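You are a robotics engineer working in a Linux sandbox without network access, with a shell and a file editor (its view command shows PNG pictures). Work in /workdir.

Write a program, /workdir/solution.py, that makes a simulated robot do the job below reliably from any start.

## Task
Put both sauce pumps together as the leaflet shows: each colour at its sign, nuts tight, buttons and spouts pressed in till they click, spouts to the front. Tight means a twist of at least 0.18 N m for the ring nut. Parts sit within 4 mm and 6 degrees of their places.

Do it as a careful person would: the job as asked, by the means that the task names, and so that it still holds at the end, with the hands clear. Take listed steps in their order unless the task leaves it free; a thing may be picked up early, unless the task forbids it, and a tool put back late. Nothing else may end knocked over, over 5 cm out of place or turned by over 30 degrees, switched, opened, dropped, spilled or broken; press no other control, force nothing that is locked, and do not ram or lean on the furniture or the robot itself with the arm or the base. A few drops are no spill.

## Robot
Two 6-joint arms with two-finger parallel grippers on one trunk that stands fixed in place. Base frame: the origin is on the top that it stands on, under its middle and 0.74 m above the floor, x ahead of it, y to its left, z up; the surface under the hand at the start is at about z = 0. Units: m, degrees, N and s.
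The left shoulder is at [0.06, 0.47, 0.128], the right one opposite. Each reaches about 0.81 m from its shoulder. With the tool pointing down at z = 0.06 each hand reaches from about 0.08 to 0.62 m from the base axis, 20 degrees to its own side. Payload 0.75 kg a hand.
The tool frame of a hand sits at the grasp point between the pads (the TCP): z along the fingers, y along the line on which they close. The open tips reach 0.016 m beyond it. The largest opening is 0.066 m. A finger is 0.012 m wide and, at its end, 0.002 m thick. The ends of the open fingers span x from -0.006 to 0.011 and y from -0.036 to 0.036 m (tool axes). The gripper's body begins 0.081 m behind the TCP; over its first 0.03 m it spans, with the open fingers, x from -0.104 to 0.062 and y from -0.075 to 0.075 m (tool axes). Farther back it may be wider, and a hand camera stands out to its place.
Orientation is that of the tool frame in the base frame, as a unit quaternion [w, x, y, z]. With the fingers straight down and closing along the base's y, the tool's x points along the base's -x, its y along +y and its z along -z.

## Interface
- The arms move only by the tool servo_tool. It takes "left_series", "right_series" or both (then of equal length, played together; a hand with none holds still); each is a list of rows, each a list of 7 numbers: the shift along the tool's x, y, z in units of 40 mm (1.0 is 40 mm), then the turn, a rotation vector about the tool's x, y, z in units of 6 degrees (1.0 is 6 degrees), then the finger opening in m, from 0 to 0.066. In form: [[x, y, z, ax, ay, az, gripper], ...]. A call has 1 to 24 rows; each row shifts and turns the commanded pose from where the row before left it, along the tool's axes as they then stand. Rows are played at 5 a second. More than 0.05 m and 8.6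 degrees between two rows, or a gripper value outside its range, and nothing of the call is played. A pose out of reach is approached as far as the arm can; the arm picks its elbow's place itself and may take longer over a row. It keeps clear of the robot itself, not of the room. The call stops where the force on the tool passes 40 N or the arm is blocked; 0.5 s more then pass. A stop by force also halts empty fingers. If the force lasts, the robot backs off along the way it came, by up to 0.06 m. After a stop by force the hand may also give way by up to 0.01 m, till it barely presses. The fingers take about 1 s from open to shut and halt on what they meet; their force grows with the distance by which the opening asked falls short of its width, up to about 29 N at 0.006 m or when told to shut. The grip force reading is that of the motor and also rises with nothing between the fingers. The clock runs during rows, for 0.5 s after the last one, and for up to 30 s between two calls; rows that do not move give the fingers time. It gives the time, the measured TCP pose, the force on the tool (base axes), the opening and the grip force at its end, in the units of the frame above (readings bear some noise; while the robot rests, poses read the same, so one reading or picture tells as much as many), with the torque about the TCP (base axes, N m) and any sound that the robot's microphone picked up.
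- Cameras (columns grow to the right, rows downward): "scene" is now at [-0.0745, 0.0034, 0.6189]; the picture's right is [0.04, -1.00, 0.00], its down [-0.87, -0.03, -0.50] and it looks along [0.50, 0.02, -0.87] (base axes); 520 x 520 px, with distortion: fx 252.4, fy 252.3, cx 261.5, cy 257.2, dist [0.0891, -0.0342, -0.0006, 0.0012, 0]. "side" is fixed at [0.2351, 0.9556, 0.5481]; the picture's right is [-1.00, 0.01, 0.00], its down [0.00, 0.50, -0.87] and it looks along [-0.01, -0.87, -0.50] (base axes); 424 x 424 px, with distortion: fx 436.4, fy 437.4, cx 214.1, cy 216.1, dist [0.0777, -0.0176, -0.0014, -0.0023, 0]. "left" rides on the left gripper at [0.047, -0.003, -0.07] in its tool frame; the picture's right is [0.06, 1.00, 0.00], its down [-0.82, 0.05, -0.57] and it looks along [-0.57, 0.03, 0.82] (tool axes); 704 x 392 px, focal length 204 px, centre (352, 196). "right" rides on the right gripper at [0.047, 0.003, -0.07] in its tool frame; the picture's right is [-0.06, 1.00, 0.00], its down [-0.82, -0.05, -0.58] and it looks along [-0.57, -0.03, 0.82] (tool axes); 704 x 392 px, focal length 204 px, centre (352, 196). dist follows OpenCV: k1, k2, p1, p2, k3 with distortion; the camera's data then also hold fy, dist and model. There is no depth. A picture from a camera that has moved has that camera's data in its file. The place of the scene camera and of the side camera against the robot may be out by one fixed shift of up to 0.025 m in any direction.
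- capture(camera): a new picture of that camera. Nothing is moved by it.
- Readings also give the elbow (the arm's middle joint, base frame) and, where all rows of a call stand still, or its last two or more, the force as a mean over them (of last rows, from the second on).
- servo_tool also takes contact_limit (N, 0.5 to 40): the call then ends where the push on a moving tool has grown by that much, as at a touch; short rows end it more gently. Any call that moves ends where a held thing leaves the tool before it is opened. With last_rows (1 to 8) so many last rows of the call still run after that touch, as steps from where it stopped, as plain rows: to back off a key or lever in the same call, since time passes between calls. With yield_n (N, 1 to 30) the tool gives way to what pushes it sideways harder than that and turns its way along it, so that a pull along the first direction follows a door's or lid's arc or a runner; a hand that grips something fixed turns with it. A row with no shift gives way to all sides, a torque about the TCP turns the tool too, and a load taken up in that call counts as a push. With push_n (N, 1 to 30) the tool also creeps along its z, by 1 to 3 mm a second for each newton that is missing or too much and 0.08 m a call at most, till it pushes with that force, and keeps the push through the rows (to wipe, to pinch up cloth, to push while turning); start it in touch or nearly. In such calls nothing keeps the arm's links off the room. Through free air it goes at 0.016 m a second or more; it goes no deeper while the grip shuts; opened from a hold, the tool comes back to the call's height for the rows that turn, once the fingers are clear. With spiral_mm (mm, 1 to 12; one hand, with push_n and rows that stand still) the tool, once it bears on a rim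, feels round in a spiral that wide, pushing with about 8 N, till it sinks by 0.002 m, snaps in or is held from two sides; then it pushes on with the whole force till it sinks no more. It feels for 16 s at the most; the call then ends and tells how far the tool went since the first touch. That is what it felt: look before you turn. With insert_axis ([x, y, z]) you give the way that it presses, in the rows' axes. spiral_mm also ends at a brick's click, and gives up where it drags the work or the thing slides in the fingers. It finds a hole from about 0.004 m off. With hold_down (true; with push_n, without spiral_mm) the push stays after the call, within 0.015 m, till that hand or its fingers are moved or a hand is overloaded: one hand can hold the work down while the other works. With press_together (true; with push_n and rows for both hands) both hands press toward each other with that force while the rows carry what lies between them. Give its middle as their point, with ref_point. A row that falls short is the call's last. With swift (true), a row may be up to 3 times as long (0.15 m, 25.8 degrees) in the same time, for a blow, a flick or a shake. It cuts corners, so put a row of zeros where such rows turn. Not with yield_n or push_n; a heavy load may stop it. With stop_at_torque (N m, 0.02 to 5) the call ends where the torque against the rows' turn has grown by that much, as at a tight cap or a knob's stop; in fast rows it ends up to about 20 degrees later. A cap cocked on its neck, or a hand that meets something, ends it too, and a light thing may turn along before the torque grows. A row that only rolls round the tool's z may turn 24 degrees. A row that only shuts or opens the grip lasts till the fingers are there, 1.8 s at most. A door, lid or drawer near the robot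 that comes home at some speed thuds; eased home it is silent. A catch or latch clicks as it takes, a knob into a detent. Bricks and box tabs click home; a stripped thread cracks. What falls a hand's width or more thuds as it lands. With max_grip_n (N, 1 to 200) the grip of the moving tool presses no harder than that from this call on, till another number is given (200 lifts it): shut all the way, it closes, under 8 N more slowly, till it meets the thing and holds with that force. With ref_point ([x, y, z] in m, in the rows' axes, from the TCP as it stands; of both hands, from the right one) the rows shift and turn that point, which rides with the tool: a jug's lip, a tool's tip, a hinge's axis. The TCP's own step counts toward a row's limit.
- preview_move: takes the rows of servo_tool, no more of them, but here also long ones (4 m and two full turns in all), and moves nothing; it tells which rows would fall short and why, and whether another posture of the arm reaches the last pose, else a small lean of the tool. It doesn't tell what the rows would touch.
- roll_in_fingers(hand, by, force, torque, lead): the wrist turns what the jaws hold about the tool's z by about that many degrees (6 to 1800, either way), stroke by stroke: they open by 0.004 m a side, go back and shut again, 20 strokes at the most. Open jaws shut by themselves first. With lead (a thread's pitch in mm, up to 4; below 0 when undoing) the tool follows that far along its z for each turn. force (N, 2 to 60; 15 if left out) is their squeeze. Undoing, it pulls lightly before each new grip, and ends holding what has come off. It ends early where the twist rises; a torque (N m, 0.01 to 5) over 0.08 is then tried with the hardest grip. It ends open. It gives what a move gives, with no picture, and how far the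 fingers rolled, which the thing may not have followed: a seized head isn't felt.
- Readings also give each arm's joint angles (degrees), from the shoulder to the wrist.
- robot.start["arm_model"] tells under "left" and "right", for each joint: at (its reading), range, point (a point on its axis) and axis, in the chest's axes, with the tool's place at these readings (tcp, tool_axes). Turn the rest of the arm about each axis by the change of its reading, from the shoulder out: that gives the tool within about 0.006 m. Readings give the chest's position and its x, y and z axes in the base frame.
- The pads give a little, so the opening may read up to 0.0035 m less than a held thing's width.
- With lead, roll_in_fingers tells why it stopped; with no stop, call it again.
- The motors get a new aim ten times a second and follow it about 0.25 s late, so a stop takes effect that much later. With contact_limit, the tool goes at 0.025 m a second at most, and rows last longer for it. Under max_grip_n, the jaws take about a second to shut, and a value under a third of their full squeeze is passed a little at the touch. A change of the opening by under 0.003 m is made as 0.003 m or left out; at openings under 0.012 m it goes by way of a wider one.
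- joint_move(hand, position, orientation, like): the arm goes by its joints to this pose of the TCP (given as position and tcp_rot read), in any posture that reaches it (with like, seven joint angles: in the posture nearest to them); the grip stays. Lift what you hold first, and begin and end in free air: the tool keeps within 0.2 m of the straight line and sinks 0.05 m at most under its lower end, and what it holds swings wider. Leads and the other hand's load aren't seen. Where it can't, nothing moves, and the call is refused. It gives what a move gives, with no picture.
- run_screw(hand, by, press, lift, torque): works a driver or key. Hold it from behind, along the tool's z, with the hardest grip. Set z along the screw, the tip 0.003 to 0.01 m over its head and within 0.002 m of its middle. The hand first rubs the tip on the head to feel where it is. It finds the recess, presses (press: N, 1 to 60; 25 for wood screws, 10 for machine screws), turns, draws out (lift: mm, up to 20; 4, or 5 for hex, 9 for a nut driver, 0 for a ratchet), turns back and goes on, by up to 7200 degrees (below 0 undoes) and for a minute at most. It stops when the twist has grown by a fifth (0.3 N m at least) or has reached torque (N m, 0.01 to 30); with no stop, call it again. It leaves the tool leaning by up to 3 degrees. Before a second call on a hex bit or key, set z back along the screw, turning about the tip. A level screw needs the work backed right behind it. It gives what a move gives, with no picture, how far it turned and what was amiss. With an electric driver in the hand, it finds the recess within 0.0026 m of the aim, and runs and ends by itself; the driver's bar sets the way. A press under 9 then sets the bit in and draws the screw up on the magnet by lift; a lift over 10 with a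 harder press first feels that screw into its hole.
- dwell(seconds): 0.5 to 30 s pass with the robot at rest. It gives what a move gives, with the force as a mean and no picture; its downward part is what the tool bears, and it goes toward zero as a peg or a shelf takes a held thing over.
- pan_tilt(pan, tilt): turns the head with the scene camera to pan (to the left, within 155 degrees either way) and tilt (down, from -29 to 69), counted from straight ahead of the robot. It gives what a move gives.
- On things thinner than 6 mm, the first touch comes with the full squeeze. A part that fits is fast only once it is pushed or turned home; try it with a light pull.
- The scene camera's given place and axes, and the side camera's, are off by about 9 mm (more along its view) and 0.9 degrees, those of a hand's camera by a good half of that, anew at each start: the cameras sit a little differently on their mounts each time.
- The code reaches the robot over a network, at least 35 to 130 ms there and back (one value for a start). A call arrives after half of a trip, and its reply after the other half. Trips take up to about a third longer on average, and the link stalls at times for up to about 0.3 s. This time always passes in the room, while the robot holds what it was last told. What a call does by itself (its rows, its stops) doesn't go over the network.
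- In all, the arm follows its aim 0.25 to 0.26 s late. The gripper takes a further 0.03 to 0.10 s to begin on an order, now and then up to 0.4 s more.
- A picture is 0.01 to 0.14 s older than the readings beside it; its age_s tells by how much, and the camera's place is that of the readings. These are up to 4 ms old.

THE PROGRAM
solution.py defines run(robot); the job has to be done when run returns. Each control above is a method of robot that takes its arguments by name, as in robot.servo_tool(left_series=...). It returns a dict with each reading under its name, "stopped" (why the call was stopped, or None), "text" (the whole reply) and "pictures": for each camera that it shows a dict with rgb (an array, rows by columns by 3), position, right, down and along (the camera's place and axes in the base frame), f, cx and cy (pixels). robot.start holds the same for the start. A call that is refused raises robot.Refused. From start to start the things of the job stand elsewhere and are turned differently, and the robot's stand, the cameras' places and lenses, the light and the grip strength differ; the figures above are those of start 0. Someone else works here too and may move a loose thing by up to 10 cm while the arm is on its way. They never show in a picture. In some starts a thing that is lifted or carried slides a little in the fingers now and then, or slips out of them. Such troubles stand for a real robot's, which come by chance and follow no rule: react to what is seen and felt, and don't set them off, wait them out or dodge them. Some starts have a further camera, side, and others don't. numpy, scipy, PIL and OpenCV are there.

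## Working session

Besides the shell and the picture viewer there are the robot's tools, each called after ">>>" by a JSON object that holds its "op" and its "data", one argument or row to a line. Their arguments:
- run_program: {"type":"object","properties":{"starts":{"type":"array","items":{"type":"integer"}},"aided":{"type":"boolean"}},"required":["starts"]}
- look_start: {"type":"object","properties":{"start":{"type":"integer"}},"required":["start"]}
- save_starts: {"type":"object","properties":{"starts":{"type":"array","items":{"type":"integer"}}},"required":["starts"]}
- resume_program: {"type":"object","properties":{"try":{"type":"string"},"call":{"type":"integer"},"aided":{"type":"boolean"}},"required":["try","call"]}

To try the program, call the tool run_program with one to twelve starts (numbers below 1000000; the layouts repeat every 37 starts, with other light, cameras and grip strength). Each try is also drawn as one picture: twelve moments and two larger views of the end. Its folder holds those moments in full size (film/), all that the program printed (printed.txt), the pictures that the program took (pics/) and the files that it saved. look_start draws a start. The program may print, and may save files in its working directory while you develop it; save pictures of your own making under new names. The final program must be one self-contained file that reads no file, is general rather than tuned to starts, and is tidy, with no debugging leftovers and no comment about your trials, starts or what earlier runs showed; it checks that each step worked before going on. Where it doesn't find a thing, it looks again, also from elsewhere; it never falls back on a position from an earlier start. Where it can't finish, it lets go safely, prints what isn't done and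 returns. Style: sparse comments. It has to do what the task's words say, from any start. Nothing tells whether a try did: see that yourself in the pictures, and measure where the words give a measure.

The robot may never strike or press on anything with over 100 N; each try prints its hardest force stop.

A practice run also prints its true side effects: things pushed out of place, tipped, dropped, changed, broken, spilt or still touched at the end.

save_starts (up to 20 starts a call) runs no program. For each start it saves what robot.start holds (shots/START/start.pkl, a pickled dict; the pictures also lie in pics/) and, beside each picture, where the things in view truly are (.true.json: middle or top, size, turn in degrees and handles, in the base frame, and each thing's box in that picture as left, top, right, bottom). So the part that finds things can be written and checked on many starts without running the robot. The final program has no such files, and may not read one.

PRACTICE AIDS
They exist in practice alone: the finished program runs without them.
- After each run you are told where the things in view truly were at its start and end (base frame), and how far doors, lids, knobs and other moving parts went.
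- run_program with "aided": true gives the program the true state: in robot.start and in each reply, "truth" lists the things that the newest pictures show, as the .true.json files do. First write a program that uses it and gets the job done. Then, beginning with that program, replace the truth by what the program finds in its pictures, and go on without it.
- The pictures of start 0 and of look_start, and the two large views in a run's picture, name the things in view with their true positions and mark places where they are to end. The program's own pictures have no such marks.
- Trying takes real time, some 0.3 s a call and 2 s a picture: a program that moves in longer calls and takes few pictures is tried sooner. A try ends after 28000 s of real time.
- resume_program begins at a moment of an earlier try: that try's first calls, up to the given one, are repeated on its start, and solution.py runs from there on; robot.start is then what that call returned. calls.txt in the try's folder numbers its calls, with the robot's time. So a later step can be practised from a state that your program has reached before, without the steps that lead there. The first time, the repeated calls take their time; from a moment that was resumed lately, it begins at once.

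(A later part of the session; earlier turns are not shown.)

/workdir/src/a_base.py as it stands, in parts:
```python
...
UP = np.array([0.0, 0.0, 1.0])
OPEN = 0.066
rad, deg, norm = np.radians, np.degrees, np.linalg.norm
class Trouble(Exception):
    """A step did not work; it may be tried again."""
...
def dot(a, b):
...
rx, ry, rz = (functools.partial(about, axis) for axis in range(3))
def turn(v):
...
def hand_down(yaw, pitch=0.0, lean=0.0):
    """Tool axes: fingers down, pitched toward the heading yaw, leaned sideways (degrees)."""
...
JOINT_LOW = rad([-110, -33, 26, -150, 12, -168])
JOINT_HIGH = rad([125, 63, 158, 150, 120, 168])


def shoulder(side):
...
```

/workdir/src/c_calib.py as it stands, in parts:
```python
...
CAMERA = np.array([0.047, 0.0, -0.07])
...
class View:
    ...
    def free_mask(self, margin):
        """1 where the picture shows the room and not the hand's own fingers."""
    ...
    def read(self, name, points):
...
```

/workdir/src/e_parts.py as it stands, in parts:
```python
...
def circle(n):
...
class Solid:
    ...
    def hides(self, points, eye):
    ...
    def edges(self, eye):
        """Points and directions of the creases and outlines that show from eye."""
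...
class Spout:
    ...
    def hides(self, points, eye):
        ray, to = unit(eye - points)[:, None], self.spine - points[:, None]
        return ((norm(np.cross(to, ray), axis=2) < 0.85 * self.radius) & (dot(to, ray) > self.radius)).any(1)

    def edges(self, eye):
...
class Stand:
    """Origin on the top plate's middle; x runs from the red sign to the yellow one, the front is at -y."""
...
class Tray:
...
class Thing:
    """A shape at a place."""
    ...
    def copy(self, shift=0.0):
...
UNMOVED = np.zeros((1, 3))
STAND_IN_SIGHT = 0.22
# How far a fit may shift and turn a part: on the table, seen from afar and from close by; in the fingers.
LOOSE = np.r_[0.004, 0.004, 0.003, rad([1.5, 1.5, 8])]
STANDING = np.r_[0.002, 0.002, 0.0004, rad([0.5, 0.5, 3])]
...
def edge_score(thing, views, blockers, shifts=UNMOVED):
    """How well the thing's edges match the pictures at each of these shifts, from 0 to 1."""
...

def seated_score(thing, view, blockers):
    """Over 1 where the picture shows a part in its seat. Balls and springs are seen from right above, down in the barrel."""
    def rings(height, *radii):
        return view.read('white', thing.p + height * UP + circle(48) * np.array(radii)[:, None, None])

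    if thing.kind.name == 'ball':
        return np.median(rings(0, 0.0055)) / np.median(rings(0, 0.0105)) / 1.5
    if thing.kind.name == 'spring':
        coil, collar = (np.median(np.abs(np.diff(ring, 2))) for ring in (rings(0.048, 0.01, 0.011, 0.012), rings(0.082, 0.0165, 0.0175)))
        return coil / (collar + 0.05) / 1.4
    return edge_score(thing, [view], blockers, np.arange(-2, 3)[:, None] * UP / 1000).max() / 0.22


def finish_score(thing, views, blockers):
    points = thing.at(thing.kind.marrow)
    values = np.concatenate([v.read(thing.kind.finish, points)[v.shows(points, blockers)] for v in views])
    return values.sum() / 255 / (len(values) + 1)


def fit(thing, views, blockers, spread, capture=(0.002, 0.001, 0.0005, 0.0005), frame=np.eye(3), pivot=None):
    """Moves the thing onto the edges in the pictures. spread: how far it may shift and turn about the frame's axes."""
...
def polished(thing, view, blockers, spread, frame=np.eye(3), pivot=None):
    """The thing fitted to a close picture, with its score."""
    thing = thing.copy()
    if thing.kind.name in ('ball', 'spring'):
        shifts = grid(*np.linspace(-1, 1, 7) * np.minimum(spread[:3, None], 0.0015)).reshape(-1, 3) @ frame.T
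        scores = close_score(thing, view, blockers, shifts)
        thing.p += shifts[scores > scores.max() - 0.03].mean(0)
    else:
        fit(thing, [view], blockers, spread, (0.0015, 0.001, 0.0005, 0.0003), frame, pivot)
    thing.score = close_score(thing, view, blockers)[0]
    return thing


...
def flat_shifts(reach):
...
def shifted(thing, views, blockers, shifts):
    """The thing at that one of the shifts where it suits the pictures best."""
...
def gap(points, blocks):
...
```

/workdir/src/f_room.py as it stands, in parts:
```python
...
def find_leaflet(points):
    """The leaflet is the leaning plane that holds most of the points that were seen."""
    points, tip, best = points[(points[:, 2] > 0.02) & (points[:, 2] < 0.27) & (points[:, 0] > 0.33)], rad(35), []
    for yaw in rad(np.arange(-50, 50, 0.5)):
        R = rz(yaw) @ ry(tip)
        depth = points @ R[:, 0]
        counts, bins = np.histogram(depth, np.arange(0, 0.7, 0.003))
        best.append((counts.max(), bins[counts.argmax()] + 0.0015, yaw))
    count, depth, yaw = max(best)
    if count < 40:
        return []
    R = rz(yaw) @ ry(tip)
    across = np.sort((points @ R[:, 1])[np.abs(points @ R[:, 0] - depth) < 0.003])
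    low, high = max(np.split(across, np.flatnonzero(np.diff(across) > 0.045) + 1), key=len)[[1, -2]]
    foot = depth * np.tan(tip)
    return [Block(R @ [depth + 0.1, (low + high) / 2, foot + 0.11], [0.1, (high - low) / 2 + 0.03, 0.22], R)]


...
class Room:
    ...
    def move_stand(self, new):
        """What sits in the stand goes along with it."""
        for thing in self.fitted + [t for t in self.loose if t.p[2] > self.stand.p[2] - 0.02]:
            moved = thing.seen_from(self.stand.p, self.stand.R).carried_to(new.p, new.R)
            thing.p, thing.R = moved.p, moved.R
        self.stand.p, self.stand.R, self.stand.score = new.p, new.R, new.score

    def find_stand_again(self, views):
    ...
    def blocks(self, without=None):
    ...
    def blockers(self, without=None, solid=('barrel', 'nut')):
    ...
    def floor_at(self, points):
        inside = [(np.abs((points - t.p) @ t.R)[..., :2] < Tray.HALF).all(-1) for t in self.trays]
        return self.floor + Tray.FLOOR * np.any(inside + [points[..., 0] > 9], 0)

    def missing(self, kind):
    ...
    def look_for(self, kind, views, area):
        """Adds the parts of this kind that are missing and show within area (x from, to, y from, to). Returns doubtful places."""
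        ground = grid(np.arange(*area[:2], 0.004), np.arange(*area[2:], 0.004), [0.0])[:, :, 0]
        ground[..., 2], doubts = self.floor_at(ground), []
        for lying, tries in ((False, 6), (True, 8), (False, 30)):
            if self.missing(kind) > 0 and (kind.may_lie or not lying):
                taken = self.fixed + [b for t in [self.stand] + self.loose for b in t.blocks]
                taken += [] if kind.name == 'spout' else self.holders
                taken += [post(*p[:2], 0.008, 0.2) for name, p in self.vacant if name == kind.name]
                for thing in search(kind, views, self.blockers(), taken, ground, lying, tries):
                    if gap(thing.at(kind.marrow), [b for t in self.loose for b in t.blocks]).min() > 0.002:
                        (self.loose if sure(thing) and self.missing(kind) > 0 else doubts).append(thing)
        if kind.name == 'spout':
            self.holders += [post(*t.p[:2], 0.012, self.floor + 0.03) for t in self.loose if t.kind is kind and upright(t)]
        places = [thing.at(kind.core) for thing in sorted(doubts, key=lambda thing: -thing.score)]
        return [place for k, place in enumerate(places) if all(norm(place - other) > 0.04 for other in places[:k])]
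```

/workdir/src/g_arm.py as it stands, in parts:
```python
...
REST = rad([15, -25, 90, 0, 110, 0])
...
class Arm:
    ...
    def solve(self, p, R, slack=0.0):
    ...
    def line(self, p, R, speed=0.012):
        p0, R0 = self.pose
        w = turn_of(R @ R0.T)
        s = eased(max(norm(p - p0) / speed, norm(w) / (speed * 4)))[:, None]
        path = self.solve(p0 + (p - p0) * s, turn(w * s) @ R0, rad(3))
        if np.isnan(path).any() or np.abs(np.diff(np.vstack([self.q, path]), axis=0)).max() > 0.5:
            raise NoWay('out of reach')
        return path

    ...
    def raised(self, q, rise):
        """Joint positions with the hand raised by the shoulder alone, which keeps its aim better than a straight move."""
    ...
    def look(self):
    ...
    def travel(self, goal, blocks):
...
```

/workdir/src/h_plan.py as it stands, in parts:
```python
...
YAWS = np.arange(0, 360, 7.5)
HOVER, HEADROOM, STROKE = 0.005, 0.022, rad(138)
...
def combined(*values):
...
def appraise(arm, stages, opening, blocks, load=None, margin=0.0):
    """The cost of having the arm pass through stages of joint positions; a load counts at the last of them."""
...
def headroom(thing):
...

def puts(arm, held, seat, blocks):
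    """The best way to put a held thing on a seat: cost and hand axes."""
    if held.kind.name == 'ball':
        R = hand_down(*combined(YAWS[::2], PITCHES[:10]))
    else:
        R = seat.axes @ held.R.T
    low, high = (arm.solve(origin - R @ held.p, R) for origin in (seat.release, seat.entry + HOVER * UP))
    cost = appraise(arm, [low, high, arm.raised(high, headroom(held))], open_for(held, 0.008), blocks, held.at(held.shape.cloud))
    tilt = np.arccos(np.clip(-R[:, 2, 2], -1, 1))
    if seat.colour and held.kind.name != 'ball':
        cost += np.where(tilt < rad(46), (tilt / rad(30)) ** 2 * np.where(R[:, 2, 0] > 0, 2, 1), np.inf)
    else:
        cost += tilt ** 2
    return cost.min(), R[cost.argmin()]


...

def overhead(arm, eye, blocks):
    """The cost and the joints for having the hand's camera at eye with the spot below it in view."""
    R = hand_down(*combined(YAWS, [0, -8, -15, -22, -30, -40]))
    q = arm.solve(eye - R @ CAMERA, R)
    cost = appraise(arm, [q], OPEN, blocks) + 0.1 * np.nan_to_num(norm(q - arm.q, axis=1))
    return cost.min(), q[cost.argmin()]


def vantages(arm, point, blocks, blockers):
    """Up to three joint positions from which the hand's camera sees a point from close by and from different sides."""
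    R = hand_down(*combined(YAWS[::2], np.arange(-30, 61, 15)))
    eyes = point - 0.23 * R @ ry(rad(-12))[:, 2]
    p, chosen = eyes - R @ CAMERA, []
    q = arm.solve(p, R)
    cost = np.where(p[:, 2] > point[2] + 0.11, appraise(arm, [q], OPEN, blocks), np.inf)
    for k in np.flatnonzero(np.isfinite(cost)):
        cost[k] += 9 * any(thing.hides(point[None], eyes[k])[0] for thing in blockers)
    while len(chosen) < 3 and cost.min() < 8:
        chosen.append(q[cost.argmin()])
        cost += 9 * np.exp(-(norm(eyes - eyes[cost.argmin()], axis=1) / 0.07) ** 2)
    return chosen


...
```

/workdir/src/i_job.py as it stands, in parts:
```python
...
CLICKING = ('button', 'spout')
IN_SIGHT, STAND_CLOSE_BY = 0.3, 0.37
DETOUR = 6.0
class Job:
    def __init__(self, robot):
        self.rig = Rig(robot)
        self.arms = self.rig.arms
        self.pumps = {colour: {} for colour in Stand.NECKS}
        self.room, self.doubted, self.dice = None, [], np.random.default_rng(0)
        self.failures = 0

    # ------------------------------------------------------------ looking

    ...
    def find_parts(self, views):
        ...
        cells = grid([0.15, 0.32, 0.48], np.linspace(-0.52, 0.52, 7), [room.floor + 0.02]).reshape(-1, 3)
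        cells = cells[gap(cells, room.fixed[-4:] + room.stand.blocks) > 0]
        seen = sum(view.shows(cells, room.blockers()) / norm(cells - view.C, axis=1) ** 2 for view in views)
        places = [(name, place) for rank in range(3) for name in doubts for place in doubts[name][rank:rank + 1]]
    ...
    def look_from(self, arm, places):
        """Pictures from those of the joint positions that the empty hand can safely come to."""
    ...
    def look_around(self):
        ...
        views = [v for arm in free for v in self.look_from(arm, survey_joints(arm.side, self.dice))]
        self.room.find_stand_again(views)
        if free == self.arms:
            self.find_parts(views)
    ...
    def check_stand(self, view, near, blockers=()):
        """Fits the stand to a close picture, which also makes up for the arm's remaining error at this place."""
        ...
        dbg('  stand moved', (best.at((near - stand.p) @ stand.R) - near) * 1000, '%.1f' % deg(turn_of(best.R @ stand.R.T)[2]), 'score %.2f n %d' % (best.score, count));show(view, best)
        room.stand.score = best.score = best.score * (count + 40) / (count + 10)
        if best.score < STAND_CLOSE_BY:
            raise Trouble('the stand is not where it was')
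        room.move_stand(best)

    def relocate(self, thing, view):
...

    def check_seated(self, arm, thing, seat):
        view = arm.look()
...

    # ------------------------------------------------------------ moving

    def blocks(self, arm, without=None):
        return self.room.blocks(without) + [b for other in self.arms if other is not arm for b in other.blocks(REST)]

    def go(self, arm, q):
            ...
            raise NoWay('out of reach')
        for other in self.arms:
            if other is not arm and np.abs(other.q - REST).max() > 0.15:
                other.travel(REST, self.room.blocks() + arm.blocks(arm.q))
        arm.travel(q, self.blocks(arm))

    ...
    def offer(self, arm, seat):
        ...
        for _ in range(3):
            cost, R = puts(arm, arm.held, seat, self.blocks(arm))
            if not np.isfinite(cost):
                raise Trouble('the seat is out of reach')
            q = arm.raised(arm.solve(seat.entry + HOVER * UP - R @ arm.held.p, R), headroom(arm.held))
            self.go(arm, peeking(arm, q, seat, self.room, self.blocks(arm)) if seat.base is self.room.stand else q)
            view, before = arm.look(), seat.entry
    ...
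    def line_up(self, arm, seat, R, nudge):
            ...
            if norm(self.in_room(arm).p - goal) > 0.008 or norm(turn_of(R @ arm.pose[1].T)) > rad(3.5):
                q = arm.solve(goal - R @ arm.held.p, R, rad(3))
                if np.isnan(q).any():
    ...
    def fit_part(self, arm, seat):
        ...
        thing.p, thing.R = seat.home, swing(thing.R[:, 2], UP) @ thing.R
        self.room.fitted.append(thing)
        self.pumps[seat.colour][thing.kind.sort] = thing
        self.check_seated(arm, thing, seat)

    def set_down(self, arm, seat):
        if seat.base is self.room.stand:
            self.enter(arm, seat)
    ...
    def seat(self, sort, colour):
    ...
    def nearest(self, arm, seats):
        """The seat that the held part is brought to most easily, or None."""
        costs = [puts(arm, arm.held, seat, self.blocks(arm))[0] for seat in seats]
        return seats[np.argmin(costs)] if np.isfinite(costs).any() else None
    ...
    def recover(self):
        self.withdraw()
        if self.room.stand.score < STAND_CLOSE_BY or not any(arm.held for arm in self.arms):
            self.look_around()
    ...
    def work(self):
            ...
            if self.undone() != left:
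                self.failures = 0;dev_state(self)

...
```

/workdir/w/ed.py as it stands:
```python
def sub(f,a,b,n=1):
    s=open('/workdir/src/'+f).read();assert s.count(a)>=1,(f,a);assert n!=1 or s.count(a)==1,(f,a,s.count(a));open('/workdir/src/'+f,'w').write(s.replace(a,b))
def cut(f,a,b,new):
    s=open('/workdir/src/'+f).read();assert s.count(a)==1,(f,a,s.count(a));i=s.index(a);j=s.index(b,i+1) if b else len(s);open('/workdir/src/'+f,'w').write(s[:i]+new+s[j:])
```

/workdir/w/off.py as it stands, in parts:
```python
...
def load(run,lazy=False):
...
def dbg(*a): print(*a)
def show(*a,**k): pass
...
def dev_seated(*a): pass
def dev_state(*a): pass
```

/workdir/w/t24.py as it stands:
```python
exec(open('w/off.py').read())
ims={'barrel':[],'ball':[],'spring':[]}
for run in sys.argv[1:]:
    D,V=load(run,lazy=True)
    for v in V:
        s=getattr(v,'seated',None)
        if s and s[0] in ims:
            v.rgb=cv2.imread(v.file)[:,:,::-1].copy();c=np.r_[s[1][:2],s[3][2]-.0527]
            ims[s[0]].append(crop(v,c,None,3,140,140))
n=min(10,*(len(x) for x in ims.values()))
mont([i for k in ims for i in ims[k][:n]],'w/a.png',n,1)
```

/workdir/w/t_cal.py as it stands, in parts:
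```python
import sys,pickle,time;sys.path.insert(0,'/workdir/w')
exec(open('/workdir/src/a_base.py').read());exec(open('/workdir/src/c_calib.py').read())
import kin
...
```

```bash
cd /workdir; export OMP_NUM_THREADS=1; python3 - <<'X'
exec(open('w/ed.py').read())
sub('f_room.py','rad(35), []','rad(30), []')
sub('h_plan.py','def puts(arm, held, seat, blocks):','def puts(arm, held, seat, blocks, slack=0.0):')
sub('h_plan.py','low, high = (arm.solve(origin - R @ held.p, R) for','low, high = (arm.solve(origin - R @ held.p, R, slack) for')
sub('h_plan.py','np.where(tilt < rad(46),','np.where(tilt < rad(46) + slack,')
sub('i_job.py','''            cost, R = puts(arm, arm.held, seat, self.blocks(arm))
            if not np.isfinite(cost):
                raise Trouble('the seat is out of reach')
            q = arm.raised(arm.solve(seat.entry + HOVER * UP - R @ arm.held.p, R), headroom(arm.held))
''','''            cost, R = puts(arm, arm.held, seat, self.blocks(arm), SLACK)
            if not np.isfinite(cost):
                raise Trouble('the seat is out of reach')
            q = arm.raised(arm.solve(seat.entry + HOVER * UP - R @ arm.held.p, R, SLACK), headroom(arm.held))
''')
sub('i_job.py','costs = [puts(arm, arm.held, seat, self.blocks(arm))[0] for','costs = [puts(arm, arm.held, seat, self.blocks(arm), SLACK)[0] for')
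sub('i_job.py','R @ arm.held.p, R, rad(3))','R @ arm.held.p, R, 2 * SLACK)')
sub('g_arm.py','turn(w * s) @ R0, rad(3))','turn(w * s) @ R0, 2 * SLACK)')
sub('h_plan.py','R, rad(3))','R, SLACK)')
sub('a_base.py','''JOINT_HIGH = rad([125, 63, 158, 150, 120, 168])
''','''JOINT_HIGH = rad([125, 63, 158, 150, 120, 168])
SLACK = rad(3)
''')
sub('e_parts.py','''        return ((norm(np.cross(to, ray), axis=2) < 0.85 * self.radius) & (dot(to, ray) > self.radius)).any(1)
''','''        by_tube = ((norm(np.cross(to, ray), axis=2) < 0.85 * self.radius) & (dot(to, ray) > self.radius)).any(1)
        return by_tube | self.COLLAR.hides(points, eye) & (points[:, 2] < 0.023)
''')
X
grep -n "range" runs/028_start4/calls.txt | head -2; python3 - <<'X'
import pickle
S=pickle.load(open('/workdir/shots/0/start.pkl','rb'))
for j in S['arm_model']['left']['joints'] if 'joints' in S['arm_model']['left'] else [S['arm_model']['left']]: print(j if not isinstance(j,dict) else {k:j[k] for k in j if k in('at','range')})
X
python3 w/t24.py 028_start6 028_start7 028_start4 028_start10 028_start3; python3 w/t25.py 028_start6 028_start7 028_start4 028_start10 028_start3
```

```text
{'at': [50.36, 9.35, 0.0, 69.19, -0.03, 102.08, 50.37], 'range': [[-175.0, 175.0], [-104.0, 70.0], [0.0, 0.0], [2.0, 178.0], [-175.0, 175.0], [-105.0, 126.0], [-175.0, 175.0]]}
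barrel 0.79/0.40 0.73/0.77 0.73/0.47 0.71/0.50 0.67/0.72 0.72/0.84 0.70/0.77 0.74/1.06 0.72/0.66 0.79/0.90
ball 2.06/0.60 1.93/0.84 1.46/0.66 1.61/0.59 1.71/1.01 1.48/0.62 1.66/1.10 1.30/0.72 1.90/0.94 1.57/0.66
spring 1.11/1.31 1.05/3.79 1.05/1.09 1.02/2.17 0.91/2.19 1.18/3.46 1.02/2.37 0.95/2.90 0.91/2.59 1.08/3.45
```

View /workdir/w/a.png

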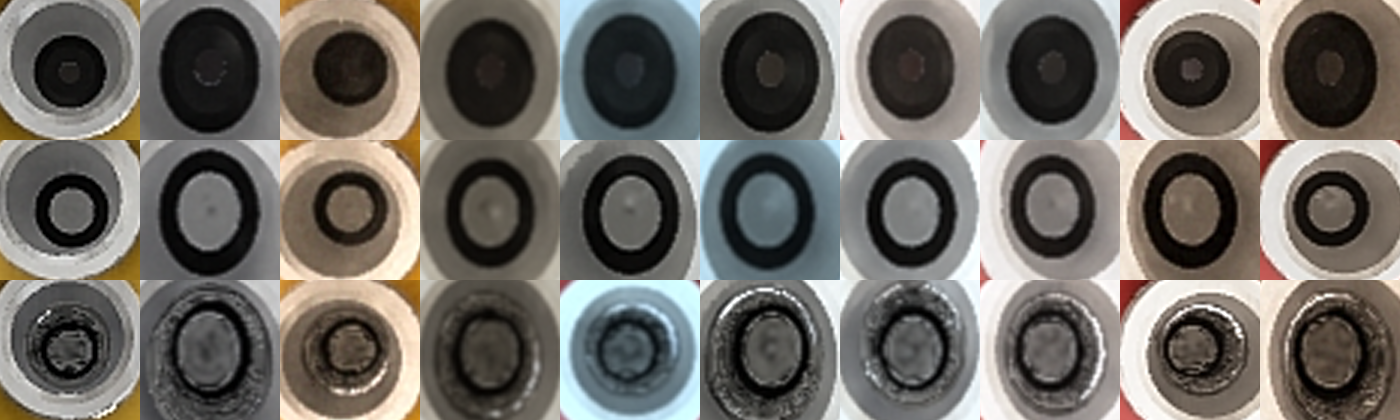

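```bash
cd /workdir; export OMP_NUM_THREADS=1; cat > w/t29.py <<'X'
exec(open('w/off.py').read())
F={'no':[],'yes':[]}
for run in glob.glob('runs/02[4789]_start*')+glob.glob('runs/03*_start*'):
    try: D,V=load(run,lazy=True)
    except Exception: continue
    for v in V:
        s=getattr(v,'seated',None)
        if s and s[0] in('ball','spring'):
            v.rgb=cv2.imread(v.file)[:,:,::-1].copy();v.free=v.free_mask(2);c=np.r_[s[1][:2],s[3][2]]
            R=lambda n,z,*r:v.read('white',c+circle(n)*np.array(r)[:,None,None]+z*UP)
            f=[]
            for n in(24,36):
              w=R(n,-.0065,.0105,.0115,.0125);d=np.abs(np.diff(w,2));col=np.abs(np.diff(R(n,.0273,.0165,.0175),2))
              f+=[np.percentile(d,50),np.percentile(d,80),np.percentile(d,50)/(np.median(col)+.1)]
            w=R(36,-.0065,*np.arange(.0095,.0151,.0005));drop=(np.maximum.accumulate(w,0)-w).max(0)
            f+=[np.median(drop),np.mean(drop),np.percentile(drop,75)]
            F['yes' if s[0]=='spring' else 'no'].append(f);del v.rgb,v.__dict__['maps']
print(len(F['no']),len(F['yes']));print('no max ',np.sort(F['no'],0)[-3:]);print('yes min',np.sort(F['yes'],0)[:3])
X
python3 w/t29.py
```

```text
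23 21
no max  [[0.27 0.62 1.75 0.18 0.39 1.1  0.01 0.1  0.06]
 [0.28 0.68 1.8  0.2  0.43 1.21 0.01 0.12 0.1 ]
 [0.34 0.77 1.87 0.21 0.44 1.24 0.02 0.14 0.14]]
yes min [[0.39 0.86 1.62 0.27 0.58 1.08 0.   0.2  0.19]
 [0.43 0.95 2.01 0.29 0.6  1.28 0.09 0.27 0.47]
 [0.43 0.97 2.41 0.3  0.67 1.67 0.21 0.35 0.52]]
```

```bash
cd /workdir; export OMP_NUM_THREADS=1; python3 - <<'X'
exec(open('w/ed.py').read())
cut('e_parts.py','def seated_score(','def finish_score(','''def seated_score(thing, view, blockers):
    """Over 1 where the picture shows a part in its seat. Balls and springs are seen from right above, down in the barrel."""
    if thing.kind.name not in SUNK:
        return edge_score(thing, [view], blockers, np.arange(-2, 3)[:, None] * UP / 1000).max() / 0.22
    height = 0.0 if thing.kind.name == 'ball' else 0.048
    rings = view.read('white', thing.p + height * UP + circle(24) * np.arange(0.0055, 0.0151, 0.0005)[:, None, None])
    if thing.kind.name == 'ball':
        return np.median(rings[0]) / np.median(rings[10]) / 1.5
    glints = (np.maximum.accumulate(rings[8:]) - rings[8:]).max(0)
    return np.median(np.abs(np.diff(rings[10:15:2], 2))) / 0.72 + glints.mean() / 0.34


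''')
sub('e_parts.py','STAND_IN_SIGHT = 0.22\n',"STAND_IN_SIGHT = 0.22\nSUNK = ('ball', 'spring')\n")
sub('e_parts.py',"    if thing.kind.name in ('ball', 'spring'):\n        shifts","    if thing.kind.name in SUNK:\n        shifts")
cut('h_plan.py','def overhead(','def vantages(','''def overhead(arm, eye, blocks):
    """Joint positions that have the hand's camera at eye with the spot below it in view."""
    yaw, pitch = combined(YAWS, [0, -8, -15, -22, -30, -40])
    R = hand_down(yaw, pitch)
    q = arm.solve(eye - R @ CAMERA, R)
    return q[np.argmin(appraise(arm, [q], OPEN, blocks, margin=0.018) + 0.1 * np.nan_to_num(norm(q - arm.q, axis=1)) - 0.03 * pitch)]


''')
sub('h_plan.py','appraise(arm, [q], OPEN, blocks), np.inf)','appraise(arm, [q], OPEN, blocks, margin=0.018), np.inf)')
cut('i_job.py','    def check_seated(','    # ------------------------------------------------------------ moving','''    def seat_views(self, arm, thing):
        if thing.kind.name in SUNK:
            neck = np.r_[thing.p[:2], self.room.stand.p[2]]
            for each, height in itertools.product((arm, self.other(arm)), (0.14, 0.17)):
                yield from self.look_from(each, [overhead(each, neck + height * UP, self.blocks(each))])
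        else:
            yield arm.look()
            for q in vantages(arm, thing.middle, self.blocks(arm), []):
                yield from self.look_from(arm, [q])

    def is_seated(self, arm, thing):
        for view in self.seat_views(arm, thing):
            self.check_stand(view, thing.p)
            score = seated_score(thing, view, self.room.blockers(thing))
            dbg('  seated', thing.kind.name, '%.2f' % score);show(view, thing, label='seated');dev_seated(self, thing, view)
            if score > 1:
                return True
        return False

''')
sub('i_job.py','''    def blocks(self, arm, without=None):
        return self.room.blocks(without) + [b for other in self.arms if other is not arm for b in other.blocks(REST)]
''','''    def other(self, arm):
        return self.arms[arm is self.arms[0]]

    def blocks(self, arm, without=None):
        return self.room.blocks(without) + self.other(arm).blocks(REST)
''')
sub('i_job.py','''        for other in self.arms:
            if other is not arm and np.abs(other.q - REST).max() > 0.15:
                other.travel(REST, self.room.blocks() + arm.blocks(arm.q))
''','''        if np.abs(self.other(arm).q - REST).max() > 0.15:
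            self.other(arm).travel(REST, self.room.blocks() + arm.blocks(arm.q))
''')
sub('i_job.py','''        self.room.fitted.append(thing)
        self.pumps[seat.colour][thing.kind.sort] = thing
        self.check_seated(arm, thing, seat)
''','''        self.room.fitted.append(thing)
        self.pumps[seat.colour][thing.kind.sort] = thing
        if not self.is_seated(arm, thing):
            self.room.fitted.remove(self.pumps[seat.colour].pop(thing.kind.sort))
            raise Trouble(f'the {thing.kind.name} does not show in its seat')
''')
sub('i_job.py','''        room.stand.score = best.score = best.score * (count + 40) / (count + 10)
        if best.score < STAND_CLOSE_BY:
            raise Trouble('the stand is not where it was')
        room.move_stand(best)
''','''        if best.score * (count + 40) / (count + 10) > STAND_CLOSE_BY:
            room.move_stand(best)
        elif not self.stand_confirmed:
            self.stand_lost = True
            raise Trouble('the stand is not where it was')
''')
sub('i_job.py','IN_SIGHT, STAND_CLOSE_BY = 0.3, 0.37','IN_SIGHT, STAND_CLOSE_BY = 0.3, 0.34')
sub('i_job.py','        self.failures = 0\n\n','        self.failures, self.stand_lost, self.stand_confirmed = 0, False, False\n\n')
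sub('i_job.py','''        self.room.find_stand_again(views)
''','''        before = self.room.surveyed_stand
        self.room.find_stand_again(views)
        self.stand_lost, self.stand_confirmed = False, self.stand_lost and norm(self.room.stand.p - before.p) < 0.005
''')
sub('i_job.py','if self.room.stand.score < STAND_CLOSE_BY or not any','if self.stand_lost or not any')
sub('i_job.py','self.failures = 0;dev_state(self)','self.failures, self.stand_confirmed = 0, False;dev_state(self)')
sub('f_room.py','self.stand.p, self.stand.R, self.stand.score = new.p, new.R, new.score','self.stand.p, self.stand.R = new.p, new.R')
sub('f_room.py','''        inside = [(np.abs((points - t.p) @ t.R)[..., :2] < Tray.HALF).all(-1) for t in self.trays]
        return self.floor + Tray.FLOOR * np.any(inside + [points[..., 0] > 9], 0)
''','''        """The height of the table, a tray or the stand's plate under these points."""
        levels = [(tray, Tray.FLOOR) for tray in self.trays] + [(self.stand, Stand.HEIGHT)]
        return self.floor + np.max([height * (np.abs((points - t.p) @ t.R)[..., :2] < t.shape.HALF).all(-1) for t, height in levels], 0)
''')
sub('f_room.py','for t in [self.stand] + self.loose for b in t.blocks]','for t in [self.stand] + self.loose + self.fitted for b in t.blocks]')
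sub('i_job.py','''        cells = cells[gap(cells, room.fixed[-4:] + room.stand.blocks) > 0]
''','''        cells = np.vstack([cells[gap(cells, room.fixed[-4:] + room.stand.blocks) > 0], room.stand.p + 0.02 * UP])
''')
X
cat > w/t30.py <<'X'
# null distribution of the stand check: recorded views, stand displaced
exec(open('w/off.py').read())
o=[];dice=np.random.default_rng(1)
for run in sys.argv[1:]:
    D,V=load(run,lazy=True)
    for v in V:
        s=getattr(v,'seated',None)
        if s:
            v.rgb=cv2.imread(v.file)[:,:,::-1].copy();v.free=v.free_mask(2)
            for k in range(3):
                st=Thing(Stand(),s[3]+rz(dice.uniform(0,7))@[dice.uniform(.025,.1),0,0],s[4]);g=shifted(st,[v],[],flat_shifts(.012))
                fit(g,[v],[],[0.002, 0.002, 0.0005, 1e-5, 1e-5, 0.004], (0.002, 0.001, 0.0005, 0.0003),pivot=s[1]);n=len(st.edges(v,[])[0])
                if n>=40:o.append((edge_score(g,[v],[])[0]*(n+40)/(n+10),n))
            del v.rgb;v.__dict__.pop('maps',None)
print(len(o),np.array(sorted(o)[-10:]).T,np.median(o,0))
X
python3 w/t30.py 028_start3 028_start6 028_start7 & python3 w/t26.py 009_start2 009_start4 009_start14 009_start29 009_start34 027_start7; wait
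```

```text
136 [[  0.12   0.13   0.14   0.14   0.15   0.17   0.18   0.19   0.27   0.45]
 [327.   331.   299.   417.   215.   297.   240.   413.    75.    69.  ]] [  0.07 294.  ]
009_start2 2 but69 but73 plu59 plu53 nut50 nut49 bar69 bar64 spo57 spo49 spr56 spr26 bal83 bal55 {} 15s
009_start4 2 but67 but73 plu62 plu54 nut60 nut59 bar68 bar60 spo56 spo53 spr51 spr41 bal70 {'ball': (1, [array([ 0.26, -0.51,  0.01]), array([ 0.06, -0.59,  0.01]), array([0.53, 0.27, 0.01])])} 15s
009_start14 2 but75 but70 plu58 plu59 nut62 nut50 bar66 bar61 spo51 spo47 spr50 spr33 bal72 {'ball': (1, [array([0.46, 0.27, 0.01]), array([0.03, 0.61, 0.01]), array([0.11, 0.67, 0.01])])} 18s
009_start29 2 but77 but71 plu52 plu39 nut64 nut48 bar59 bar57 spo51 spo50 spr43 spr42 bal59 {'ball': (1, [array([0.37, 0.28, 0.02]), array([0.03, 0.68, 0.01]), array([0.47, 0.27, 0.01])])} 19s
009_start34 2 but66 but71 plu54 plu55 nut57 nut43 bar65 bar60 spo52 spo47 spr47 spr36 bal83 {'ball': (1, [array([0.22, 0.23, 0.02]), array([0.03, 0.67, 0.01]), array([0.3 , 0.31, 0.02])])} 13s
027_start7 2 but69 but79 plu57 plu48 nut61 nut61 bar72 bar52 spo51 spo41 spr39 bal69 bal69 {'spring': (1, [array([ 0.48, -0.55,  0.01]), array([ 0.3 , -0.44,  0.02]), array([ 0.21, -0.28,  0.03])])} 20s
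```

```bash
cd /workdir && wc -l src/* && ls runs | tail -20
```

```text
  113 src/a_base.py
  175 src/c_calib.py
  506 src/e_parts.py
  146 src/f_room.py
  304 src/g_arm.py
  153 src/h_plan.py
  555 src/i_job.py
 1952 total
023_start0
023_start1
023_start3
023_start6
024_start0
025_start0
026_start0
026_start1
027_start0
027_start1
027_start10
027_start3
027_start6
027_start7
028_start10
028_start2
028_start3
028_start4
028_start6
028_start7
```

```bash
cd /workdir && cat w/build.sh w/e_1.py w/sum.sh w/ed.py && cat src/a_base.py
```

```text
#!/bin/bash
# build.sh exp.py [state.pkl] -> dev solution
cd /workdir; cat src/*.py w/dev.py $1 > solution.py
if [ -n "$2" ]; then python3 - "$2" >> solution.py <<'X'
import sys,base64
f=sys.argv[1];print("import base64\nSTATE=_pk.loads(base64.b64decode(%r))\nDEV['base']=%d"%(base64.b64encode(open(f,'rb').read()),int(f.split('state')[-1][:-4])))
X
else echo "STATE=None" >> solution.py; fi
cat >> solution.py <<'X'
def run(robot):
    try: main(robot)
    except Exception:
        dbg(_tb.format_exc());print('EXC',_tb.format_exc()[-50:])
    finally: dev_save()
X
python3 -m py_compile solution.py
def main(robot):
    job=Job(robot)
    if STATE: dev_restore(job,STATE)
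    else: job.survey();dbg('SURVEY',{k:job.room.missing(KINDS[k]) for k in WANTED if job.room.missing(KINDS[k])},' '.join('%s%d'%(t.kind.sort[:3],t.score*100) for t in job.room.loose));dev_state(job)
    job.work();job.finish()
    dbg('DONE',job.rig.reply['clock'],job.undone());print('UNDONE',job.undone()[:1])
#!/bin/bash
# sum.sh 028 -> notable lines of each try
cd /workdir; for d in runs/$1_start*; do echo "== $d"; grep -hE "TROUBLE|MOVED|BLOCKED|STOP |LOOKED|DETOUR|hidden|Traceback|Error|DONE|MEM|SURVEY" $d/dbg.txt | grep -v "torque" | cut -c1-${2:-150}; echo "seated:" $(grep -h "seated" $d/dbg.txt | sed -E 's/.*seated (red |yellow )?([a-z]{3})[a-z]* ([0-9.]+).*/\2\3/'); echo "stand min:" $(grep -h "stand moved" $d/dbg.txt | sed -E 's/.*score ([0-9.]+) n ([0-9]+)/\1,\2/' | sort | head -4) "seeks" $(grep -c SEEK $d/dbg.txt); done
def sub(f,a,b,n=1):
    s=open('/workdir/src/'+f).read();assert s.count(a)>=1,(f,a);assert n!=1 or s.count(a)==1,(f,a,s.count(a));open('/workdir/src/'+f,'w').write(s.replace(a,b))
def cut(f,a,b,new):
    s=open('/workdir/src/'+f).read();assert s.count(a)==1,(f,a,s.count(a));i=s.index(a);j=s.index(b,i+1) if b else len(s);open('/workdir/src/'+f,'w').write(s[:i]+new+s[j:])
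"""Puts two sauce pumps together with a two-armed robot."""
import contextlib
import copy
import functools
import itertools

import cv2
import numpy as np
from scipy import ndimage, sparse
from scipy.spatial.transform import Rotation

SIDE = {'left': 1, 'right': -1}
UP = np.array([0.0, 0.0, 1.0])
OPEN = 0.066
rad, deg, norm = np.radians, np.degrees, np.linalg.norm


class Trouble(Exception):
    """A step did not work; it may be tried again."""


class NoWay(Trouble):
    """A move was not begun, as there is no safe way for it."""


# ---------------------------------------------------------------- geometry

def unit(v):
    v = np.asarray(v, float)
    return v / np.maximum(norm(v, axis=-1, keepdims=True), 1e-12)


def dot(a, b):
    return (a * b).sum(-1)


def about(axis, angle):
    """Rotation about a coordinate axis, for one angle or many."""
    c, s = np.cos(angle), np.sin(angle)
    i, j = (axis + 1) % 3, (axis + 2) % 3
    R = np.zeros(np.shape(angle) + (3, 3))
    R[..., axis, axis], R[..., i, i], R[..., j, j], R[..., j, i], R[..., i, j] = 1, c, c, s, -s
    return R


rx, ry, rz = (functools.partial(about, axis) for axis in range(3))


def turn(v):
    return Rotation.from_rotvec(v).as_matrix()


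def turn_of(R):
    return Rotation.from_matrix(R).as_rotvec()


def swing(a, b):
    """The shortest rotation that takes direction a to direction b."""
    n = np.cross(a, b)
    return turn(unit(n) * np.arctan2(norm(n), np.dot(a, b)))


def between(a, b):
    return deg(np.arctan2(norm(np.cross(a, b)), np.dot(a, b)))


def wrap(a):
    return (a + np.pi) % (2 * np.pi) - np.pi


def hand_down(yaw, pitch=0.0, lean=0.0):
    """Tool axes: fingers down, pitched toward the heading yaw, leaned sideways (degrees)."""
    return rz(rad(yaw)) @ ry(-rad(pitch)) @ np.diag([-1.0, 1.0, -1.0]) @ rx(rad(lean))


# ---------------------------------------------------------------- kinematics

UPPER_ARM = np.array([0.0595, 0.0, 0.3])
FOREARM, HAND = 0.3, 0.1998
JOINT_LOW = rad([-110, -33, 26, -150, 12, -168])
JOINT_HIGH = rad([125, 63, 158, 150, 120, 168])
SLACK = rad(3)


def shoulder(side):
    return np.array([0.06, 0.47 * side, 0.128])


def forward(side, q):
    """TCP, tool axes, elbow and wrist."""
    q = np.moveaxis(q, -1, 0)
    R = rz(-side * q[0]) @ ry(q[1])
    elbow = shoulder(side) + R @ UPPER_ARM
    R = R @ ry(q[2])
    wrist = elbow + FOREARM * R[..., 2]
    R = R @ rz(-side * q[3]) @ ry(q[4]) @ rz(-side * q[5])
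    return wrist + HAND * R[..., 2], R, elbow, wrist


def inverse(side, p, R, slack=0.0):
    """Joint angles with the elbow up; NaN where the pose is out of reach."""
    x, y, z = np.moveaxis(p - HAND * R[..., 2] - shoulder(side), -1, 0)
    a, b, d = norm(UPPER_ARM), FOREARM, np.sqrt(x * x + y * y + z * z)
    bend, heading = np.arctan2(UPPER_ARM[0], UPPER_ARM[2]), np.arctan2(y, x)
    q1 = np.arccos(z / d) - np.arccos(np.clip((a * a + d * d - b * b) / (2 * a * d), -1, 1)) - bend
    q2 = np.pi - np.arccos(np.clip((a * a + b * b - d * d) / (2 * a * b), -1, 1)) + bend
    M = np.swapaxes(rz(heading) @ ry(q1 + q2), -1, -2) @ R
    q = np.stack([-side * heading, q1, q2, -side * np.arctan2(M[..., 1, 2], M[..., 0, 2]),
                  np.arccos(np.clip(M[..., 2, 2], -1, 1)), -side * np.arctan2(M[..., 2, 1], -M[..., 2, 0])], -1)
    within = ((q > JOINT_LOW - slack) & (q < JOINT_HIGH + slack)).all(-1) & (np.hypot(x, y) > 0.12)
    return np.where(within[..., None], q, np.nan)
```

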